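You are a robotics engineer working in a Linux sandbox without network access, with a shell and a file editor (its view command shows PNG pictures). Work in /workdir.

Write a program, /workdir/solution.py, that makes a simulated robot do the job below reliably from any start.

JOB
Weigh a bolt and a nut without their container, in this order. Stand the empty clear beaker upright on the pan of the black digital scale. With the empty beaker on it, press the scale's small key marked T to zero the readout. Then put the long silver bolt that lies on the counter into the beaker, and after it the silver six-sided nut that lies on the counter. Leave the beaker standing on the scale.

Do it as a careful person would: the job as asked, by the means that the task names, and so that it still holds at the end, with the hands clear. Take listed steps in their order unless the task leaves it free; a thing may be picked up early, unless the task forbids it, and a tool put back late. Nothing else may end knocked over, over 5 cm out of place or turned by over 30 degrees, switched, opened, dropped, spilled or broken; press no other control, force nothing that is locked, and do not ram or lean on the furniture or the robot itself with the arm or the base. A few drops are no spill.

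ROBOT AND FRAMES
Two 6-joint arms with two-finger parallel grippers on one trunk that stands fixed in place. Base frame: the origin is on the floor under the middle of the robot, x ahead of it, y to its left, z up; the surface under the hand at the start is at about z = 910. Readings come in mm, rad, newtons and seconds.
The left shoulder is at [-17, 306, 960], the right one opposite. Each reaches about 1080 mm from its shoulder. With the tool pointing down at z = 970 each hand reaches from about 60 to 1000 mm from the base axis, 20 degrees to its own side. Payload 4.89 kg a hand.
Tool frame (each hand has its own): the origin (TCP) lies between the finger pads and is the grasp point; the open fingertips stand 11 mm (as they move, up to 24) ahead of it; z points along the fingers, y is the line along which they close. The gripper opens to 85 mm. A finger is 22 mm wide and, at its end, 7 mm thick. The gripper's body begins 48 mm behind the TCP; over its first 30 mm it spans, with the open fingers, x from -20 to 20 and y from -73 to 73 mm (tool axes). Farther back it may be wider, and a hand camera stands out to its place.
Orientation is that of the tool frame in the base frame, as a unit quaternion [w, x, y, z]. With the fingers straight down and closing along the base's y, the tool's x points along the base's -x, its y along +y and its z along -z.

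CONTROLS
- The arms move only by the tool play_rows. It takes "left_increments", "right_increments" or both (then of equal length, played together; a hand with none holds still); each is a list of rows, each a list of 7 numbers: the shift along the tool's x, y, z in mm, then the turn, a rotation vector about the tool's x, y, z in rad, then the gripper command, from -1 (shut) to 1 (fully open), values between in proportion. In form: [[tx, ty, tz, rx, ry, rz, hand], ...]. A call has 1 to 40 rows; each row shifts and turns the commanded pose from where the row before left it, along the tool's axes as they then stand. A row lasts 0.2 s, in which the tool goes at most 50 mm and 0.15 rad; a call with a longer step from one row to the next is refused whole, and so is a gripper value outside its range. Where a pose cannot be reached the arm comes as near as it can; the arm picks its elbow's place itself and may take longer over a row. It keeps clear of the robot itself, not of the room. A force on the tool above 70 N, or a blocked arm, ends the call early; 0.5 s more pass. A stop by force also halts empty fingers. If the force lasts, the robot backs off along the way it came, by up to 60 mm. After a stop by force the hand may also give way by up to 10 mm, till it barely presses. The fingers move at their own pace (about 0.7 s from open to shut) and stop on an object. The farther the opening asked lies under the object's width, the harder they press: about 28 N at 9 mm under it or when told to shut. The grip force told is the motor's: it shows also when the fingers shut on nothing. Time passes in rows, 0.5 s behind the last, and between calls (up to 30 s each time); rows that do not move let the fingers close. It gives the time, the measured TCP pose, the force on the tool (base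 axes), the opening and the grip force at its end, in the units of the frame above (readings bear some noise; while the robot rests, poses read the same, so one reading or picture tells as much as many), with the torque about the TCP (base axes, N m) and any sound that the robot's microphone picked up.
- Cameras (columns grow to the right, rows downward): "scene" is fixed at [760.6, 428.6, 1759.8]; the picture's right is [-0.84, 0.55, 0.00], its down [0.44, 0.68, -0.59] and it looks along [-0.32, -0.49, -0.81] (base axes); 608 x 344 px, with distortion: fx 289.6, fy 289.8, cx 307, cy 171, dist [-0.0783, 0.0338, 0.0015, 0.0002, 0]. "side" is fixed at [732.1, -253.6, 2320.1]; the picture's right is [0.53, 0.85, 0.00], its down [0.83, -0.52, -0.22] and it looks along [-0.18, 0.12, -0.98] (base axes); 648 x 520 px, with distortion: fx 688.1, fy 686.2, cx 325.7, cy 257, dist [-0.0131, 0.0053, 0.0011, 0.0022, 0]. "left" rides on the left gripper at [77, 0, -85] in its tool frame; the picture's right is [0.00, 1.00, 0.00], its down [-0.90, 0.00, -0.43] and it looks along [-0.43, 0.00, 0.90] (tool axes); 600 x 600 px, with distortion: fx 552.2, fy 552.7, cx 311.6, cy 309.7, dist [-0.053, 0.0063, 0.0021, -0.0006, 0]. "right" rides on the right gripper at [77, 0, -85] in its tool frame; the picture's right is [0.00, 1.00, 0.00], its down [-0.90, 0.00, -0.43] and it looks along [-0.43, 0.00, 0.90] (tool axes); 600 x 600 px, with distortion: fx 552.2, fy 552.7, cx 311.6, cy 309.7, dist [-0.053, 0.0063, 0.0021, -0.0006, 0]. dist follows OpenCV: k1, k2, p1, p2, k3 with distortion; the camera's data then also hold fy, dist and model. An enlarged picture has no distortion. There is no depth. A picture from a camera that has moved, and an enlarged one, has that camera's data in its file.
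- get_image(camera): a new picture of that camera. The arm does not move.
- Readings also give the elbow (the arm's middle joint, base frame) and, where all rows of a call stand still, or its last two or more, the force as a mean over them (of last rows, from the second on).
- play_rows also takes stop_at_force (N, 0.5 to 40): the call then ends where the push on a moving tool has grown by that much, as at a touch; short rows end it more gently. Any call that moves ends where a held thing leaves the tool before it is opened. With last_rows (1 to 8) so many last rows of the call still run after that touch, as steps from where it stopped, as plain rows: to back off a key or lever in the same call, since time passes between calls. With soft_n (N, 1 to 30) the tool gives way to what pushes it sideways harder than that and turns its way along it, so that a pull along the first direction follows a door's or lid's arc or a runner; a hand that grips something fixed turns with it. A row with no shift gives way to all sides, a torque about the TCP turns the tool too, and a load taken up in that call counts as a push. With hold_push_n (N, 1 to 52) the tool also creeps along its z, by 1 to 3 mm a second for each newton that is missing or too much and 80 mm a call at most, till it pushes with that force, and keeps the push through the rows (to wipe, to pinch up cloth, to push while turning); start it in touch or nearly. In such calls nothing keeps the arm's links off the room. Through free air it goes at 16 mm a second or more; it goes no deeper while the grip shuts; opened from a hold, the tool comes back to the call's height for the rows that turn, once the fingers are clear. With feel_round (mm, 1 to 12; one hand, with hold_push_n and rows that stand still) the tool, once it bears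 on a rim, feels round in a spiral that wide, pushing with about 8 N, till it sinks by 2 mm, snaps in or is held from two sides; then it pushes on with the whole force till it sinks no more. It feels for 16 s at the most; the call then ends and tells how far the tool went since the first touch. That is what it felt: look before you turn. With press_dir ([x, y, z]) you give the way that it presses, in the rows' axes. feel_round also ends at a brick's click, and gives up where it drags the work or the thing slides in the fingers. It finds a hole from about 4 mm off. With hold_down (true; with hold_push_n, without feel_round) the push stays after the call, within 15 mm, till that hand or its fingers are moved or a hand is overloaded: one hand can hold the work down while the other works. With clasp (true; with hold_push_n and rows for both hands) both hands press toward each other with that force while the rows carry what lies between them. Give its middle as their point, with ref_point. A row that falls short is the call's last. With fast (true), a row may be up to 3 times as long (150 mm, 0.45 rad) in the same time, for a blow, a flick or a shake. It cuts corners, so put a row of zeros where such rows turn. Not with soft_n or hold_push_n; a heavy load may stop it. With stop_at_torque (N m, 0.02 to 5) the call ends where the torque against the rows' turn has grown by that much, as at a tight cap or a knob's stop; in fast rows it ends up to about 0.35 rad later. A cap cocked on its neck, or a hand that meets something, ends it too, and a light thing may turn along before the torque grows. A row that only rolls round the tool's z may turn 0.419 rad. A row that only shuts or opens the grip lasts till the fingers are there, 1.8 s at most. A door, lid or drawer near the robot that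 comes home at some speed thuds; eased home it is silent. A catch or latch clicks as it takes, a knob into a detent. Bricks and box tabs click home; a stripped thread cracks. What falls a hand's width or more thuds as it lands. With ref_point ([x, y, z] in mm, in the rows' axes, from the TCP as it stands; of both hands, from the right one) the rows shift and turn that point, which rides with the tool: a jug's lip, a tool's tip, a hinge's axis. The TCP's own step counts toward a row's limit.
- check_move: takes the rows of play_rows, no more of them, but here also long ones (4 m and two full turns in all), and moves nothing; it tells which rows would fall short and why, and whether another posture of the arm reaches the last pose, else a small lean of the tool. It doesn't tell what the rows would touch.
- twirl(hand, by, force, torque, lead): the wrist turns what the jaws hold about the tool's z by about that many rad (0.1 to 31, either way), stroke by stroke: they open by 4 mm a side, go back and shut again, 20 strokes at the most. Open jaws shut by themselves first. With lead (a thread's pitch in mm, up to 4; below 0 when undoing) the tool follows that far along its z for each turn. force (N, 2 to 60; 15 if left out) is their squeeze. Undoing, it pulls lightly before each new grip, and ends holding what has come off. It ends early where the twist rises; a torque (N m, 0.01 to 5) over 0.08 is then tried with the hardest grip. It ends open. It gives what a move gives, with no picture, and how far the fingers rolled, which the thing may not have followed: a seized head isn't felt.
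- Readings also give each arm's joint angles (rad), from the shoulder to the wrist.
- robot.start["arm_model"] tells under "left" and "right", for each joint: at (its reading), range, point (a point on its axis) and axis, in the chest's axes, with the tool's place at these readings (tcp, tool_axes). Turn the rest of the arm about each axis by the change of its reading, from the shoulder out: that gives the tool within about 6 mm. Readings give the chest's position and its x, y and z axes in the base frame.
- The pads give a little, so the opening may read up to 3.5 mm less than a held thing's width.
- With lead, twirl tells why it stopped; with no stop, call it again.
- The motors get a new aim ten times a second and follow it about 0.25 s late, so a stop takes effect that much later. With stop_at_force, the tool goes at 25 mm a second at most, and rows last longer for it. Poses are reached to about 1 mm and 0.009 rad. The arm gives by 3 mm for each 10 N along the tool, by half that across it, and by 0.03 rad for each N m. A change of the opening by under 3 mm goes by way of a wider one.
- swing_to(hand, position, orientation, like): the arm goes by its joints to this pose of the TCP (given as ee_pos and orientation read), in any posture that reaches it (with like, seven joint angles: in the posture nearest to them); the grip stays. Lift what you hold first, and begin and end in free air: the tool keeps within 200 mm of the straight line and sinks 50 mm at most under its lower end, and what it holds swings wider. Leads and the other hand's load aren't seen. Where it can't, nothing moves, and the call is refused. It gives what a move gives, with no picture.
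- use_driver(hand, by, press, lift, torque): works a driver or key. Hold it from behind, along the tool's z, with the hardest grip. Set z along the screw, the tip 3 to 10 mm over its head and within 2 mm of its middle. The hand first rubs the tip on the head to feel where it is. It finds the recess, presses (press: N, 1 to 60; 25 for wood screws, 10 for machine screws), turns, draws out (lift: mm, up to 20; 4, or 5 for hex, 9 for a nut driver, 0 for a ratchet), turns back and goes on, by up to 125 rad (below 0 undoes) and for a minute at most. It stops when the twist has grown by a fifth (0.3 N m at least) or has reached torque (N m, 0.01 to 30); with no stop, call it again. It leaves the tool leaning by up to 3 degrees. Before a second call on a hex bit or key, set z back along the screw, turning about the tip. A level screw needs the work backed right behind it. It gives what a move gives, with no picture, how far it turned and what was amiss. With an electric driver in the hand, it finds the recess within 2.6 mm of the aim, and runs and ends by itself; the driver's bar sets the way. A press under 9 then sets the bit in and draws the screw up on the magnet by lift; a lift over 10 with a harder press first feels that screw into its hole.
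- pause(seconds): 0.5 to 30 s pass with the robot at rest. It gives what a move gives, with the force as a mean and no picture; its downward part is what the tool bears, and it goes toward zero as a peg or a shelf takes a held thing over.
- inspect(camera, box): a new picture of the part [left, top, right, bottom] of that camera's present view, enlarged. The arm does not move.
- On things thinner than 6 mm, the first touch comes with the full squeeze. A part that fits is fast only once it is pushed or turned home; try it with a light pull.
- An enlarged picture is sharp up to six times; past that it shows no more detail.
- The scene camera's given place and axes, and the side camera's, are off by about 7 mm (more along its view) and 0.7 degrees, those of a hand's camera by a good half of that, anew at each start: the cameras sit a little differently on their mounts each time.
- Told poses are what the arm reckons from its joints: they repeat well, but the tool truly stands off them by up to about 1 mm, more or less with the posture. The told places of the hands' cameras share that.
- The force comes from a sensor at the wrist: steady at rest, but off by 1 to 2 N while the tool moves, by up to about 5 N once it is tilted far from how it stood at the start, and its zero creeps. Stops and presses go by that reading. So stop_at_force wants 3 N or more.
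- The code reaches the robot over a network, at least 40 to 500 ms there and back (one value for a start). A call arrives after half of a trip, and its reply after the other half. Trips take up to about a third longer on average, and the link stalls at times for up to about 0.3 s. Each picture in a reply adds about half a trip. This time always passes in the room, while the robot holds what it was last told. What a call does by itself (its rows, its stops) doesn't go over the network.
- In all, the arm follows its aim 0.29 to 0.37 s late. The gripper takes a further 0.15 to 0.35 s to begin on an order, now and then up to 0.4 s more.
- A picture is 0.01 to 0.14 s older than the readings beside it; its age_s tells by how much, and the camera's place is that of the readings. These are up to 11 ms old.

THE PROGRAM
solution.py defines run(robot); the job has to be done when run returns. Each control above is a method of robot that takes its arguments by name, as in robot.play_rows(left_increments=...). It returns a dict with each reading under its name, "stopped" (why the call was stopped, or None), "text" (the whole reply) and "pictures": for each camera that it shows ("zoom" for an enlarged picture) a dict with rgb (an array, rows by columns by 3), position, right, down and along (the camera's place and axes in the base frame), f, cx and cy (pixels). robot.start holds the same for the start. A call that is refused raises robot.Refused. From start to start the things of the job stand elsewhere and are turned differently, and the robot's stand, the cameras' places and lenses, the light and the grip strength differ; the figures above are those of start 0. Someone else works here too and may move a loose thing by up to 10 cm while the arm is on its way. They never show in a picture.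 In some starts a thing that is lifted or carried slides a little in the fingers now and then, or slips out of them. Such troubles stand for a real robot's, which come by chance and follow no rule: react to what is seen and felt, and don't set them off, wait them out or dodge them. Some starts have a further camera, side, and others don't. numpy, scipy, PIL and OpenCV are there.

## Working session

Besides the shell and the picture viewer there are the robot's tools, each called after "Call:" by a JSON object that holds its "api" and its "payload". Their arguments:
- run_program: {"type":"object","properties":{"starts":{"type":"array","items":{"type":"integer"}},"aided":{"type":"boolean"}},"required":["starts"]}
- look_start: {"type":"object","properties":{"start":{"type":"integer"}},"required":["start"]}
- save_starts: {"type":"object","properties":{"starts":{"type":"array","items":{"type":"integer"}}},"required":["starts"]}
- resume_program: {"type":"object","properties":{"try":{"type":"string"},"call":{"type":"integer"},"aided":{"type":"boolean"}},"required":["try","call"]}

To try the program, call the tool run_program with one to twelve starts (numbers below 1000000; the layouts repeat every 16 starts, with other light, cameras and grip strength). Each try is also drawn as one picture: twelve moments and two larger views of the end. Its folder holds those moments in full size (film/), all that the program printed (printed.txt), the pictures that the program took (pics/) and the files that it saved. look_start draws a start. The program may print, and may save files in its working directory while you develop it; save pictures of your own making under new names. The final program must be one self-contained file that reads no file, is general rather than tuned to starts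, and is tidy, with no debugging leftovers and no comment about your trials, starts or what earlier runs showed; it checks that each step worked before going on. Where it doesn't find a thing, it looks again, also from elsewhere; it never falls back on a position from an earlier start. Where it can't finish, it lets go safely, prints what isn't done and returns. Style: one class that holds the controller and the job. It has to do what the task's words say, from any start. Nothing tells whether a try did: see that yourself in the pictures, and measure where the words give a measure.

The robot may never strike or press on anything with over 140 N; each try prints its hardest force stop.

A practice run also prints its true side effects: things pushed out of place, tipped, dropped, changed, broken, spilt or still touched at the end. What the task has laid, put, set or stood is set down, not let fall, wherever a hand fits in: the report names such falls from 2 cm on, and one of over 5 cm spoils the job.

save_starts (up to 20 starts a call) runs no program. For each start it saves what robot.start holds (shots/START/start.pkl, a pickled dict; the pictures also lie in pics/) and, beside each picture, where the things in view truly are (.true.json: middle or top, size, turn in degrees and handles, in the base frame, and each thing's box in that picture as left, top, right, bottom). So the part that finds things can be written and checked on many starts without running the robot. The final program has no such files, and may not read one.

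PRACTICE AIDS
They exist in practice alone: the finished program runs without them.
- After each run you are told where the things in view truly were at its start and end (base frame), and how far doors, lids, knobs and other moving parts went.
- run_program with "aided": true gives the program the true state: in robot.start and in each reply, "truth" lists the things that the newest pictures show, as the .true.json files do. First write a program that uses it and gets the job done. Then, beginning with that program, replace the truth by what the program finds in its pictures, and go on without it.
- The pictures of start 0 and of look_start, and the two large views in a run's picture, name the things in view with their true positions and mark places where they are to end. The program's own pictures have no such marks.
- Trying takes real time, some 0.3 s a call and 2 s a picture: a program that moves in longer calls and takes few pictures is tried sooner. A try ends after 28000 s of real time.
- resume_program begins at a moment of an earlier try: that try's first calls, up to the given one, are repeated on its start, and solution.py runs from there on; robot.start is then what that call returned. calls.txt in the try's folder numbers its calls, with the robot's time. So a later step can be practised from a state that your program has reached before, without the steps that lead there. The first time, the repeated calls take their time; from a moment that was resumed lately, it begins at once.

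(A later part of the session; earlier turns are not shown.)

View /workdir/dev/m.png

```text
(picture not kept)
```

Call:
{"api": "run_program", "payload": {"starts": [16,18,20,22,23,25,26,27,28,29,30,31], "aided": true}}

```text
start 16: the program ran to its end; ended at 191 s after 104 calls; force stops 0; side effects: none; picture: runs/010_start16/film.png
truly, at the start (base frame, mm): lab beaker middle [537.0, -502.0, 957.0], turned 161.0 degrees; kitchen scale pan top [538.0, -54.0, 928.0], turned -90.0 degrees; kitchen scale tare button middle [434.0, -109.0, 929.0], slid to -0.0 (shut 0.0, open 2.0); 40 mm M5 bolt middle [670.0, 263.0, 914.0], turned -24.0 degrees; M8 nut middle [746.0, 126.0, 913.0], turned 134.0 degrees; black printer door middle [648.0, -542.0, 1132.0], turned to 0.0 degrees (shut 0.0, open 100.0); black printer head middle [770.0, -526.0, 1240.0], slid to -0.0 (shut -70.0, open 100.0); kitchen scale middle [520.0, -54.0, 919.0], turned -90.0 degrees; insulating tape middle [500.0, 276.0, 919.0], turned -90.0 degrees
truly, at the end (base frame, mm): lab beaker middle [538.0, -54.0, 975.0], turned 163.0 degrees; kitchen scale pan top [538.0, -54.0, 928.0], turned -90.0 degrees; kitchen scale tare button middle [434.0, -109.0, 929.0], slid to -0.0 (shut 0.0, open 2.0); 40 mm M5 bolt middle [526.0, -44.0, 935.0], turned -122.0 degrees; M8 nut middle [561.0, -64.0, 938.0], turned -115.0 degrees; black printer door middle [648.0, -542.0, 1132.0], turned to 0.0 degrees (shut 0.0, open 100.0); small carton right flap middle [540.0, 633.0, 1020.0], turned to -0.0 degrees (shut 0.0, open 150.0); small carton left flap middle [540.0, 738.0, 1020.0], turned to -0.0 degrees (shut 0.0, open 150.0); small carton middle [540.0, 685.0, 964.0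], turned -90.0 degrees; black printer head middle [770.0, -526.0, 1240.0], slid to -0.0 (shut -70.0, open 100.0); insulating tape middle [500.0, 276.0, 919.0], turned -90.0 degrees
truly, parts that move: kitchen scale tare button slides from 0 (shut) to 2 (open) mm: -0 at the start, -0 to 1.6 on the way, -0 at the end; black printer door turns from 0 (shut) to 100 (open) degrees: 0 at the start, 0 to 0 on the way, 0 at the end; black printer head slides from -70 (shut) to 100 (open) mm: -0 at the start, -0 to -0 on the way, -0 at the end; small carton right flap turns from 0 (shut) to 150 (open) degrees: -0 at the start, -0 to -0 on the way, -0 at the end; small carton left flap turns from 0 (shut) to 150 (open) degrees: -0 at the start, -0 to -0 on the way, -0 at the end
Done: find the scale
Done: stand the beaker on the scale
Done: zero the readout
Done: put the bolt into the beaker
Done: put the nut into the beaker
cpu 20

start 18: the program ran to its end; ended at 202 s after 107 calls; force stops 0; side effects: none; picture: runs/010_start18/film.png
truly, at the start (base frame, mm): lab beaker middle [588.0, -285.0, 957.0], turned 179.0 degrees; kitchen scale pan top [703.0, 50.0, 928.0], turned -90.0 degrees; kitchen scale tare button middle [599.0, -5.0, 929.0], slid to -0.0 (shut 0.0, open 2.0); 40 mm M5 bolt middle [456.0, 142.0, 914.0], turned 40.0 degrees; M8 nut middle [787.0, 215.0, 913.0], turned -112.0 degrees; black printer door middle [648.0, -492.0, 1132.0], turned to 0.0 degrees (shut 0.0, open 100.0); black printer head middle [770.0, -476.0, 1240.0], slid to -0.0 (shut -70.0, open 100.0)
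truly, at the end (base frame, mm): lab beaker middle [704.0, 50.0, 975.0], turned 174.0 degrees; kitchen scale pan top [703.0, 50.0, 928.0], turned -90.0 degrees; kitchen scale tare button middle [599.0, -5.0, 929.0], slid to -0.0 (shut 0.0, open 2.0); 40 mm M5 bolt middle [703.0, 43.0, 935.0], turned 91.0 degrees; M8 nut middle [703.0, 51.0, 941.0], turned -143.0 degrees; black printer door middle [648.0, -492.0, 1132.0], turned to 0.0 degrees (shut 0.0, open 100.0); black printer head middle [770.0, -476.0, 1240.0], slid to -0.0 (shut -70.0, open 100.0); small carton middle [540.0, 735.0, 964.0], turned -90.0 degrees
truly, parts that move: kitchen scale tare button slides from 0 (shut) to 2 (open) mm: -0 at the start, -0 to 1.5 on the way, -0 at the end; black printer door turns from 0 (shut) to 100 (open) degrees: 0 at the start, 0 to 0 on the way, 0 at the end; black printer head slides from -70 (shut) to 100 (open) mm: -0 at the start, -0 to -0 on the way, -0 at the end; small carton right flap turns from 0 (shut) to 150 (open) degrees: -0 at the start, -0 to -0 on the way, -0 at the end; small carton left flap turns from 0 (shut) to 150 (open) degrees: -0 at the start, -0 to -0 on the way, -0 at the end
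Done: find the scale
Done: stand the beaker on the scale
Done: zero the readout
Done: put the bolt into the beaker
Done: put the nut into the beaker
cpu 18

start 20: the program ran to its end; ended at 363 s after 181 calls; force stops 0; side effects: none; picture: runs/010_start20/film.png
truly, at the start (base frame, mm): lab beaker middle [601.0, -174.0, 957.0], turned 175.0 degrees; kitchen scale pan top [538.0, 141.0, 928.0], turned -90.0 degrees; kitchen scale tare button middle [434.0, 86.0, 929.0], slid to -0.0 (shut 0.0, open 2.0); 40 mm M5 bolt middle [414.0, 493.0, 914.0], turned -105.0 degrees; M8 nut middle [658.0, 157.0, 913.0], turned -168.0 degrees; kitchen scale middle [520.0, 141.0, 919.0], turned -90.0 degrees; insulating tape middle [500.0, 471.0, 919.0], turned -90.0 degrees
truly, at the end (base frame, mm): lab beaker middle [540.0, 140.0, 975.0], turned 168.0 degrees; kitchen scale pan top [538.0, 141.0, 928.0], turned -90.0 degrees; kitchen scale tare button middle [434.0, 86.0, 929.0], slid to -0.0 (shut 0.0, open 2.0); 40 mm M5 bolt middle [538.0, 135.0, 935.0], turned -86.0 degrees; M8 nut middle [538.0, 140.0, 942.0], turned -90.0 degrees; small carton right flap middle [540.0, 583.0, 1020.0], turned to -0.0 degrees (shut 0.0, open 150.0); black printer door middle [648.0, -592.0, 1132.0], turned to 0.0 degrees (shut 0.0, open 100.0); small carton left flap middle [540.0, 688.0, 1020.0], turned to -0.0 degrees (shut 0.0, open 150.0); small carton middle [540.0, 635.0, 964.0], turned -90.0 degrees; insulating tape middle [500.0, 471.0, 919.0], turned -90.0 degrees; large carton right flap middle [613.0, 842.0, 1075.0], turned to -0.0 degrees (shut 0.0, open 150.0)
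truly, parts that move: kitchen scale tare button slides from 0 (shut) to 2 (open) mm: -0 at the start, -0 to 1.6 on the way, -0 at the end; small carton right flap turns from 0 (shut) to 150 (open) degrees: -0 at the start, -0 to -0 on the way, -0 at the end; small carton left flap turns from 0 (shut) to 150 (open) degrees: -0 at the start, -0 to -0 on the way, -0 at the end; large carton right flap turns from 0 (shut) to 150 (open) degrees: -0 at the start, -0 to -0 on the way, -0 at the end; black printer door turns from 0 (shut) to 100 (open) degrees: 0 at the start, 0 to 0 on the way, 0 at the end
Done: find the scale
Done: stand the beaker on the scale
Done: zero the readout
Trying to put the bolt into the beaker: the fingers missed the bolt
Trying to put the bolt into the beaker: the fingers missed the bolt
Trying to put the bolt into the beaker: the fingers missed the bolt
Trying to put the bolt into the beaker: the bolt slipped out of the fingers
Trying to put the bolt into the beaker: the fingers missed the bolt
Done: put the bolt into the beaker
Done: put the nut into the beaker
cpu 27

start 22: the program ran to its end; ended at 112 s after 53 calls; force stops 0; side effects: none; picture: runs/010_start22/film.png
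truly, at the start (base frame, mm): lab beaker middle [454.0, -357.0, 957.0], turned 2.0 degrees; kitchen scale pan top [466.0, 0.0, 928.0], turned -90.0 degrees; kitchen scale tare button middle [362.0, -55.0, 929.0], slid to -0.0 (shut 0.0, open 2.0); 40 mm M5 bolt middle [365.0, 120.0, 914.0], turned 6.0 degrees; M8 nut middle [420.0, 218.0, 913.0], turned 98.0 degrees; kitchen scale middle [448.0, 0.0, 919.0], turned -90.0 degrees; insulating tape middle [428.0, 330.0, 919.0], turned -90.0 degrees; black printer door middle [648.0, -542.0, 1132.0], turned to 0.0 degrees (shut 0.0, open 100.0)
truly, at the end (base frame, mm): lab beaker middle [454.0, -357.0, 957.0], turned 2.0 degrees; kitchen scale pan top [466.0, 0.0, 928.0], turned -90.0 degrees; kitchen scale tare button middle [362.0, -55.0, 929.0], slid to -0.0 (shut 0.0, open 2.0); 40 mm M5 bolt middle [365.0, 120.0, 914.0], turned 6.0 degrees; M8 nut middle [420.0, 218.0, 913.0], turned 98.0 degrees; black printer door middle [648.0, -542.0, 1132.0], turned to 0.0 degrees (shut 0.0, open 100.0); small carton middle [540.0, 685.0, 964.0], turned -90.0 degrees; insulating tape middle [428.0, 330.0, 919.0], turned -90.0 degrees
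truly, parts that move: kitchen scale tare button slides from 0 (shut) to 2 (open) mm: -0 at the start, -0 to -0 on the way, -0 at the end; black printer door turns from 0 (shut) to 100 (open) degrees: 0 at the start, 0 to 0 on the way, 0 at the end; small carton right flap turns from 0 (shut) to 150 (open) degrees: -0 at the start, -0 to -0 on the way, -0 at the end; small carton left flap turns from 0 (shut) to 150 (open) degrees: -0 at the start, -0 to -0 on the way, -0 at the end
Trying to find the scale: there is no clear way for the arm
Trying to find the scale: there is no clear way for the arm
Trying to find the scale: there is no clear way for the arm
Trying to find the scale: there is no clear way for the arm
Trying to find the scale: there is no clear way for the arm
Trying to find the scale: there is no clear way for the arm
Trying to find the scale: there is no clear way for the arm
Trying to find the scale: there is no clear way for the arm
Not done: find the scale; stand the beaker on the scale; zero the readout; put the bolt into the beaker; put the nut into the beaker
cpu 21

start 23: the program ran to its end; ended at 196 s after 105 calls; force stops 0; side effects: none; picture: runs/010_start23/film.png
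truly, at the start (base frame, mm): lab beaker middle [570.0, -544.0, 957.0], turned -139.0 degrees; kitchen scale pan top [538.0, -108.0, 928.0], turned -90.0 degrees; kitchen scale tare button middle [434.0, -163.0, 929.0], slid to -0.0 (shut 0.0, open 2.0); 40 mm M5 bolt middle [515.0, 17.0, 914.0], turned -2.0 degrees; M8 nut middle [735.0, 80.0, 913.0], turned 130.0 degrees; kitchen scale middle [520.0, -108.0, 919.0], turned -90.0 degrees; insulating tape middle [500.0, 222.0, 919.0], turned -90.0 degrees; black printer door middle [648.0, -592.0, 1132.0], turned to 0.0 degrees (shut 0.0, open 100.0)
truly, at the end (base frame, mm): lab beaker middle [540.0, -107.0, 975.0], turned -137.0 degrees; kitchen scale pan top [538.0, -108.0, 928.0], turned -90.0 degrees; kitchen scale tare button middle [434.0, -163.0, 929.0], slid to -0.0 (shut 0.0, open 2.0); 40 mm M5 bolt middle [533.0, -104.0, 935.0], turned -89.0 degrees; M8 nut middle [556.0, -110.0, 935.0], turned 105.0 degrees; black printer door middle [648.0, -592.0, 1132.0], turned to 0.0 degrees (shut 0.0, open 100.0); small carton middle [540.0, 635.0, 964.0], turned -90.0 degrees; black printer head middle [770.0, -576.0, 1240.0], slid to -0.0 (shut -70.0, open 100.0)
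truly, parts that move: kitchen scale tare button slides from 0 (shut) to 2 (open) mm: -0 at the start, -0 to 1.5 on the way, -0 at the end; black printer door turns from 0 (shut) to 100 (open) degrees: 0 at the start, 0 to 0 on the way, 0 at the end; small carton right flap turns from 0 (shut) to 150 (open) degrees: -0 at the start, -0 to -0 on the way, -0 at the end; small carton left flap turns from 0 (shut) to 150 (open) degrees: -0 at the start, -0 to -0 on the way, -0 at the end; black printer head slides from -70 (shut) to 100 (open) mm: -0 at the start, -0 to -0 on the way, -0 at the end
Done: find the scale
Done: stand the beaker on the scale
Done: zero the readout
Done: put the bolt into the beaker
Done: put the nut into the beaker
cpu 21

start 25: the program ran to its end; ended at 243 s after 104 calls; force stops 0; side effects: none; picture: runs/010_start25/film.png
truly, at the start (base frame, mm): lab beaker middle [493.0, -613.0, 957.0], turned 119.0 degrees; kitchen scale pan top [538.0, -169.0, 928.0], turned -90.0 degrees; kitchen scale tare button middle [434.0, -224.0, 929.0], slid to -0.0 (shut 0.0, open 2.0); 40 mm M5 bolt middle [463.0, 56.0, 914.0], turned 143.0 degrees; M8 nut middle [782.0, 89.0, 913.0], turned 45.0 degrees; black printer door middle [648.0, -542.0, 1132.0], turned to 0.0 degrees (shut 0.0, open 100.0); black printer head middle [770.0, -526.0, 1240.0], slid to -0.0 (shut -70.0, open 100.0); kitchen scale middle [520.0, -169.0, 919.0], turned -90.0 degrees; insulating tape middle [500.0, 161.0, 919.0], turned -90.0 degrees
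truly, at the end (base frame, mm): lab beaker middle [539.0, -170.0, 975.0], turned 118.0 degrees; kitchen scale pan top [538.0, -169.0, 928.0], turned -90.0 degrees; kitchen scale tare button middle [434.0, -224.0, 929.0], slid to -0.0 (shut 0.0, open 2.0); 40 mm M5 bolt middle [538.0, -176.0, 935.0], turned 103.0 degrees; M8 nut middle [551.0, -149.0, 938.0], turned 132.0 degrees; black printer door middle [648.0, -542.0, 1132.0], turned to 0.0 degrees (shut 0.0, open 100.0); small carton right flap middle [540.0, 633.0, 1020.0], turned to -0.0 degrees (shut 0.0, open 150.0); small carton middle [540.0, 685.0, 964.0], turned -90.0 degrees; black printer head middle [770.0, -526.0, 1240.0], slid to -0.0 (shut -70.0, open 100.0)
truly, parts that move: kitchen scale tare button slides from 0 (shut) to 2 (open) mm: -0 at the start, -0 to 1.5 on the way, -0 at the end; black printer door turns from 0 (shut) to 100 (open) degrees: 0 at the start, 0 to 0 on the way, 0 at the end; black printer head slides from -70 (shut) to 100 (open) mm: -0 at the start, -0 to -0 on the way, -0 at the end; small carton right flap turns from 0 (shut) to 150 (open) degrees: -0 at the start, -0 to -0 on the way, -0 at the end; small carton left flap turns from 0 (shut) to 150 (open) degrees: -0 at the start, -0 to -0 on the way, -0 at the end
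Done: find the scale
Done: stand the beaker on the scale
Done: zero the readout
Done: put the bolt into the beaker
Done: put the nut into the beaker
cpu 20

start 26: the program ran to its end; ended at 266 s after 170 calls; force stops 0; side effects: none; picture: runs/010_start26/film.png
truly, at the start (base frame, mm): lab beaker middle [593.0, -270.0, 957.0], turned 71.0 degrees; kitchen scale pan top [689.0, 0.0, 928.0], turned -90.0 degrees; kitchen scale tare button middle [585.0, -55.0, 929.0], slid to -0.0 (shut 0.0, open 2.0); 40 mm M5 bolt middle [357.0, 229.0, 914.0], turned 83.0 degrees; M8 nut middle [879.0, 79.0, 913.0], turned 74.0 degrees; kitchen scale middle [671.0, 0.0, 919.0], turned -90.0 degrees; insulating tape middle [651.0, 330.0, 919.0], turned -90.0 degrees
truly, at the end (base frame, mm): lab beaker middle [688.0, -3.0, 975.0], turned 71.0 degrees; kitchen scale pan top [689.0, 0.0, 928.0], turned -90.0 degrees; kitchen scale tare button middle [585.0, -55.0, 929.0], slid to -0.0 (shut 0.0, open 2.0); 40 mm M5 bolt middle [692.0, -6.0, 935.0], turned 47.0 degrees; M8 nut middle [944.0, 74.0, 913.0], turned 71.0 degrees; black printer door middle [648.0, -542.0, 1132.0], turned to 0.0 degrees (shut 0.0, open 100.0); small carton right flap middle [540.0, 633.0, 1020.0], turned to -0.0 degrees (shut 0.0, open 150.0); small carton left flap middle [540.0, 738.0, 1020.0], turned to -0.0 degrees (shut 0.0, open 150.0); small carton middle [540.0, 685.0, 964.0], turned -90.0 degrees; black printer head middle [770.0, -526.0, 1240.0], slid to -0.0 (shut -70.0, open 100.0)
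truly, parts that move: kitchen scale tare button slides from 0 (shut) to 2 (open) mm: -0 at the start, -0 to 1.5 on the way, -0 at the end; small carton right flap turns from 0 (shut) to 150 (open) degrees: -0 at the start, -0 to -0 on the way, -0 at the end; small carton left flap turns from 0 (shut) to 150 (open) degrees: -0 at the start, -0 to -0 on the way, -0 at the end; black printer door turns from 0 (shut) to 100 (open) degrees: 0 at the start, 0 to 0 on the way, 0 at the end; black printer head slides from -70 (shut) to 100 (open) mm: -0 at the start, -0 to -0 on the way, -0 at the end
Done: find the scale
Done: stand the beaker on the scale
Done: zero the readout
Done: put the bolt into the beaker
Trying to put the nut into the beaker: the hand has no room at the nut
Trying to put the nut into the beaker: the hand has no room at the nut
Trying to put the nut into the beaker: the hand has no room at the nut
Trying to put the nut into the beaker: the hand has no room at the nut
Trying to put the nut into the beaker: the hand has no room at the nut
Trying to put the nut into the beaker: the hand has no room at the nut
Trying to put the nut into the beaker: the hand has no room at the nut
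Trying to put the nut into the beaker: the hand has no room at the nut
Not done: put the nut into the beaker
cpu 42

start 27: the program ran to its end; ended at 232 s after 109 calls; force stops 0; side effects: none; picture: runs/010_start27/film.png
truly, at the start (base frame, mm): lab beaker middle [439.0, -621.0, 957.0], turned -42.0 degrees; kitchen scale pan top [538.0, -220.0, 928.0], turned -90.0 degrees; kitchen scale tare button middle [434.0, -275.0, 929.0], slid to -0.0 (shut 0.0, open 2.0); 40 mm M5 bolt middle [600.0, -24.0, 914.0], turned 112.0 degrees; M8 nut middle [415.0, -111.0, 913.0], turned -67.0 degrees; black printer door middle [648.0, -592.0, 1132.0], turned to 0.0 degrees (shut 0.0, open 100.0); kitchen scale middle [520.0, -220.0, 919.0], turned -90.0 degrees; insulating tape middle [500.0, 110.0, 919.0], turned -90.0 degrees; black printer head middle [770.0, -576.0, 1240.0], slid to -0.0 (shut -70.0, open 100.0)
truly, at the end (base frame, mm): lab beaker middle [537.0, -220.0, 975.0], turned -40.0 degrees; kitchen scale pan top [538.0, -220.0, 928.0], turned -90.0 degrees; kitchen scale tare button middle [434.0, -275.0, 929.0], slid to -0.0 (shut 0.0, open 2.0); 40 mm M5 bolt middle [528.0, -229.0, 935.0], turned 110.0 degrees; M8 nut middle [546.0, -218.0, 935.0], turned -83.0 degrees; black printer door middle [648.0, -592.0, 1132.0], turned to 0.0 degrees (shut 0.0, open 100.0); small carton middle [540.0, 635.0, 964.0], turned -90.0 degrees; black printer head middle [770.0, -576.0, 1240.0], slid to -0.0 (shut -70.0, open 100.0)
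truly, parts that move: kitchen scale tare button slides from 0 (shut) to 2 (open) mm: -0 at the start, -0 to 1.6 on the way, -0 at the end; black printer door turns from 0 (shut) to 100 (open) degrees: 0 at the start, 0 to 0 on the way, 0 at the end; black printer head slides from -70 (shut) to 100 (open) mm: -0 at the start, -0 to -0 on the way, -0 at the end; small carton right flap turns from 0 (shut) to 150 (open) degrees: -0 at the start, -0 to -0 on the way, -0 at the end; small carton left flap turns from 0 (shut) to 150 (open) degrees: -0 at the start, -0 to -0 on the way, -0 at the end
Done: find the scale
Done: stand the beaker on the scale
Done: zero the readout
Done: put the bolt into the beaker
Done: put the nut into the beaker
cpu 20

start 28: the program ran to its end; ended at 234 s after 105 calls; force stops 0; side effects: none; picture: runs/010_start28/film.png
truly, at the start (base frame, mm): lab beaker middle [421.0, -146.0, 957.0], turned -96.0 degrees; kitchen scale pan top [538.0, 125.0, 928.0], turned -90.0 degrees; kitchen scale tare button middle [434.0, 70.0, 929.0], slid to -0.0 (shut 0.0, open 2.0); 40 mm M5 bolt middle [647.0, 282.0, 914.0], turned -138.0 degrees; M8 nut middle [690.0, 440.0, 913.0], turned 148.0 degrees; insulating tape middle [500.0, 455.0, 919.0], turned -90.0 degrees; kitchen scale middle [520.0, 125.0, 919.0], turned -90.0 degrees
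truly, at the end (base frame, mm): lab beaker middle [538.0, 126.0, 975.0], turned -97.0 degrees; kitchen scale pan top [538.0, 125.0, 928.0], turned -90.0 degrees; kitchen scale tare button middle [434.0, 70.0, 929.0], slid to -0.0 (shut 0.0, open 2.0); 40 mm M5 bolt middle [538.0, 134.0, 935.0], turned -35.0 degrees; M8 nut middle [530.0, 108.0, 938.0], turned 149.0 degrees; black printer door middle [648.0, -542.0, 1132.0], turned to 0.0 degrees (shut 0.0, open 100.0); small carton right flap middle [540.0, 633.0, 1020.0], turned to -0.0 degrees (shut 0.0, open 150.0); small carton left flap middle [540.0, 738.0, 1020.0], turned to -0.0 degrees (shut 0.0, open 150.0); insulating tape middle [500.0, 455.0, 919.0], turned -90.0 degrees; small carton middle [540.0, 685.0, 964.0], turned -90.0 degrees
truly, parts that move: kitchen scale tare button slides from 0 (shut) to 2 (open) mm: -0 at the start, -0 to 1.5 on the way, -0 at the end; small carton right flap turns from 0 (shut) to 150 (open) degrees: -0 at the start, -0 to -0 on the way, -0 at the end; small carton left flap turns from 0 (shut) to 150 (open) degrees: -0 at the start, -0 to -0 on the way, -0 at the end; black printer door turns from 0 (shut) to 100 (open) degrees: 0 at the start, 0 to 0 on the way, 0 at the end
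Done: find the scale
Done: stand the beaker on the scale
Done: zero the readout
Done: put the bolt into the beaker
Done: put the nut into the beaker
cpu 18

start 29: the program ran to its end; ended at 214 s after 119 calls; force stops 0; side effects: none; picture: runs/010_start29/film.png
truly, at the start (base frame, mm): lab beaker middle [788.0, -286.0, 957.0], turned -35.0 degrees; kitchen scale pan top [618.0, -50.0, 928.0], turned -90.0 degrees; kitchen scale tare button middle [514.0, -105.0, 929.0], slid to -0.0 (shut 0.0, open 2.0); 40 mm M5 bolt middle [444.0, 292.0, 914.0], turned 91.0 degrees; M8 nut middle [636.0, 377.0, 913.0], turned -77.0 degrees; kitchen scale middle [600.0, -50.0, 919.0], turned -90.0 degrees; insulating tape middle [580.0, 280.0, 919.0], turned -90.0 degrees
truly, at the end (base frame, mm): lab beaker middle [617.0, -48.0, 975.0], turned -37.0 degrees; kitchen scale pan top [618.0, -50.0, 928.0], turned -90.0 degrees; kitchen scale tare button middle [514.0, -105.0, 929.0], slid to -0.0 (shut 0.0, open 2.0); 40 mm M5 bolt middle [616.0, -51.0, 935.0], turned 90.0 degrees; M8 nut middle [629.0, -49.0, 938.0], turned -118.0 degrees; small carton right flap middle [540.0, 583.0, 1020.0], turned to -0.0 degrees (shut 0.0, open 150.0); black printer door middle [648.0, -592.0, 1132.0], turned to 0.0 degrees (shut 0.0, open 100.0); small carton left flap middle [540.0, 688.0, 1020.0], turned to -0.0 degrees (shut 0.0, open 150.0); small carton middle [540.0, 635.0, 964.0], turned -90.0 degrees; black printer head middle [770.0, -576.0, 1240.0], slid to -0.0 (shut -70.0, open 100.0); large carton right flap middle [613.0, 842.0, 1075.0], turned to -0.0 degrees (shut 0.0, open 150.0)
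truly, parts that move: kitchen scale tare button slides from 0 (shut) to 2 (open) mm: -0 at the start, -0 to 1.6 on the way, -0 at the end; small carton right flap turns from 0 (shut) to 150 (open) degrees: -0 at the start, -0 to -0 on the way, -0 at the end; small carton left flap turns from 0 (shut) to 150 (open) degrees: -0 at the start, -0 to -0 on the way, -0 at the end; large carton right flap turns from 0 (shut) to 150 (open) degrees: -0 at the start, -0 to -0 on the way, -0 at the end; black printer door turns from 0 (shut) to 100 (open) degrees: 0 at the start, 0 to 0 on the way, 0 at the end; black printer head slides from -70 (shut) to 100 (open) mm: -0 at the start, -0 to -0 on the way, -0 at the end
Done: find the scale
Done: stand the beaker on the scale
Done: zero the readout
Done: put the bolt into the beaker
Done: put the nut into the beaker
cpu 21

start 30: the program ran to its end; ended at 223 s after 107 calls; force stops 0; side effects: none; picture: runs/010_start30/film.png
truly, at the start (base frame, mm): lab beaker middle [394.0, -124.0, 957.0], turned -69.0 degrees; kitchen scale pan top [538.0, 193.0, 928.0], turned -90.0 degrees; kitchen scale tare button middle [434.0, 138.0, 929.0], slid to -0.0 (shut 0.0, open 2.0); 40 mm M5 bolt middle [373.0, 226.0, 914.0], turned -120.0 degrees; M8 nut middle [508.0, 362.0, 913.0], turned -114.0 degrees; kitchen scale middle [520.0, 193.0, 919.0], turned -90.0 degrees; insulating tape middle [500.0, 523.0, 919.0], turned -90.0 degrees; small carton right flap middle [540.0, 633.0, 1020.0], turned to -0.0 degrees (shut 0.0, open 150.0)
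truly, at the end (base frame, mm): lab beaker middle [537.0, 195.0, 975.0], turned -69.0 degrees; kitchen scale pan top [538.0, 193.0, 928.0], turned -90.0 degrees; kitchen scale tare button middle [434.0, 138.0, 929.0], slid to -0.0 (shut 0.0, open 2.0); 40 mm M5 bolt middle [550.0, 197.0, 935.0], turned -60.0 degrees; M8 nut middle [538.0, 194.0, 935.0], turned -150.0 degrees; black printer door middle [648.0, -542.0, 1132.0], turned to 0.0 degrees (shut 0.0, open 100.0); small carton right flap middle [540.0, 633.0, 1020.0], turned to -0.0 degrees (shut 0.0, open 150.0); small carton left flap middle [540.0, 738.0, 1020.0], turned to -0.0 degrees (shut 0.0, open 150.0); insulating tape middle [500.0, 523.0, 919.0], turned -90.0 degrees; small carton middle [540.0, 685.0, 964.0], turned -90.0 degrees
truly, parts that move: kitchen scale tare button slides from 0 (shut) to 2 (open) mm: -0 at the start, -0 to 1.5 on the way, -0 at the end; small carton right flap turns from 0 (shut) to 150 (open) degrees: -0 at the start, -0 to -0 on the way, -0 at the end; small carton left flap turns from 0 (shut) to 150 (open) degrees: -0 at the start, -0 to -0 on the way, -0 at the end; black printer door turns from 0 (shut) to 100 (open) degrees: 0 at the start, 0 to 0 on the way, 0 at the end
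Done: find the scale
Done: stand the beaker on the scale
Done: zero the readout
Done: put the bolt into the beaker
Done: put the nut into the beaker
cpu 18

start 31: the program ran to its end; ended at 245 s after 121 calls; force stops 0; side effects: none; picture: runs/010_start31/film.png
truly, at the start (base frame, mm): lab beaker middle [362.0, -49.0, 957.0], turned -30.0 degrees; kitchen scale pan top [609.0, 50.0, 928.0], turned -90.0 degrees; kitchen scale tare button middle [505.0, -5.0, 929.0], slid to -0.0 (shut 0.0, open 2.0); 40 mm M5 bolt middle [690.0, 168.0, 914.0], turned 170.0 degrees; M8 nut middle [814.0, 366.0, 913.0], turned -135.0 degrees; insulating tape middle [571.0, 380.0, 919.0], turned -90.0 degrees; kitchen scale middle [591.0, 50.0, 919.0], turned -90.0 degrees
truly, at the end (base frame, mm): lab beaker middle [607.0, 52.0, 975.0], turned -30.0 degrees; kitchen scale pan top [609.0, 50.0, 928.0], turned -90.0 degrees; kitchen scale tare button middle [505.0, -5.0, 929.0], slid to -0.0 (shut 0.0, open 2.0); 40 mm M5 bolt middle [613.0, 49.0, 935.0], turned 85.0 degrees; M8 nut middle [599.0, 49.0, 938.0], turned -83.0 degrees; black printer door middle [598.0, -492.0, 1132.0], turned to 0.0 degrees (shut 0.0, open 100.0); small carton right flap middle [490.0, 683.0, 1020.0], turned to -0.0 degrees (shut 0.0, open 150.0); black printer head middle [720.0, -476.0, 1240.0], slid to -0.0 (shut -70.0, open 100.0); small carton left flap middle [490.0, 788.0, 1020.0], turned to -0.0 degrees (shut 0.0, open 150.0); small carton middle [490.0, 735.0, 964.0], turned -90.0 degrees; insulating tape middle [571.0, 380.0, 919.0], turned -90.0 degrees; black 3D printer middle [750.0, -514.0, 1113.0], turned -90.0 degrees
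truly, parts that move: kitchen scale tare button slides from 0 (shut) to 2 (open) mm: -0 at the start, -0 to 1.5 on the way, -0 at the end; small carton right flap turns from 0 (shut) to 150 (open) degrees: -0 at the start, -0 to -0 on the way, -0 at the end; small carton left flap turns from 0 (shut) to 150 (open) degrees: -0 at the start, -0 to -0 on the way, -0 at the end; black printer door turns from 0 (shut) to 100 (open) degrees: 0 at the start, 0 to 0 on the way, 0 at the end; black printer head slides from -70 (shut) to 100 (open) mm: -0 at the start, -0 to -0 on the way, -0 at the end
Done: find the scale
Done: stand the beaker on the scale
Done: zero the readout
Done: put the bolt into the beaker
Trying to put the nut into the beaker: the nut slipped out of the fingers
Done: put the nut into the beaker
cpu 19
```

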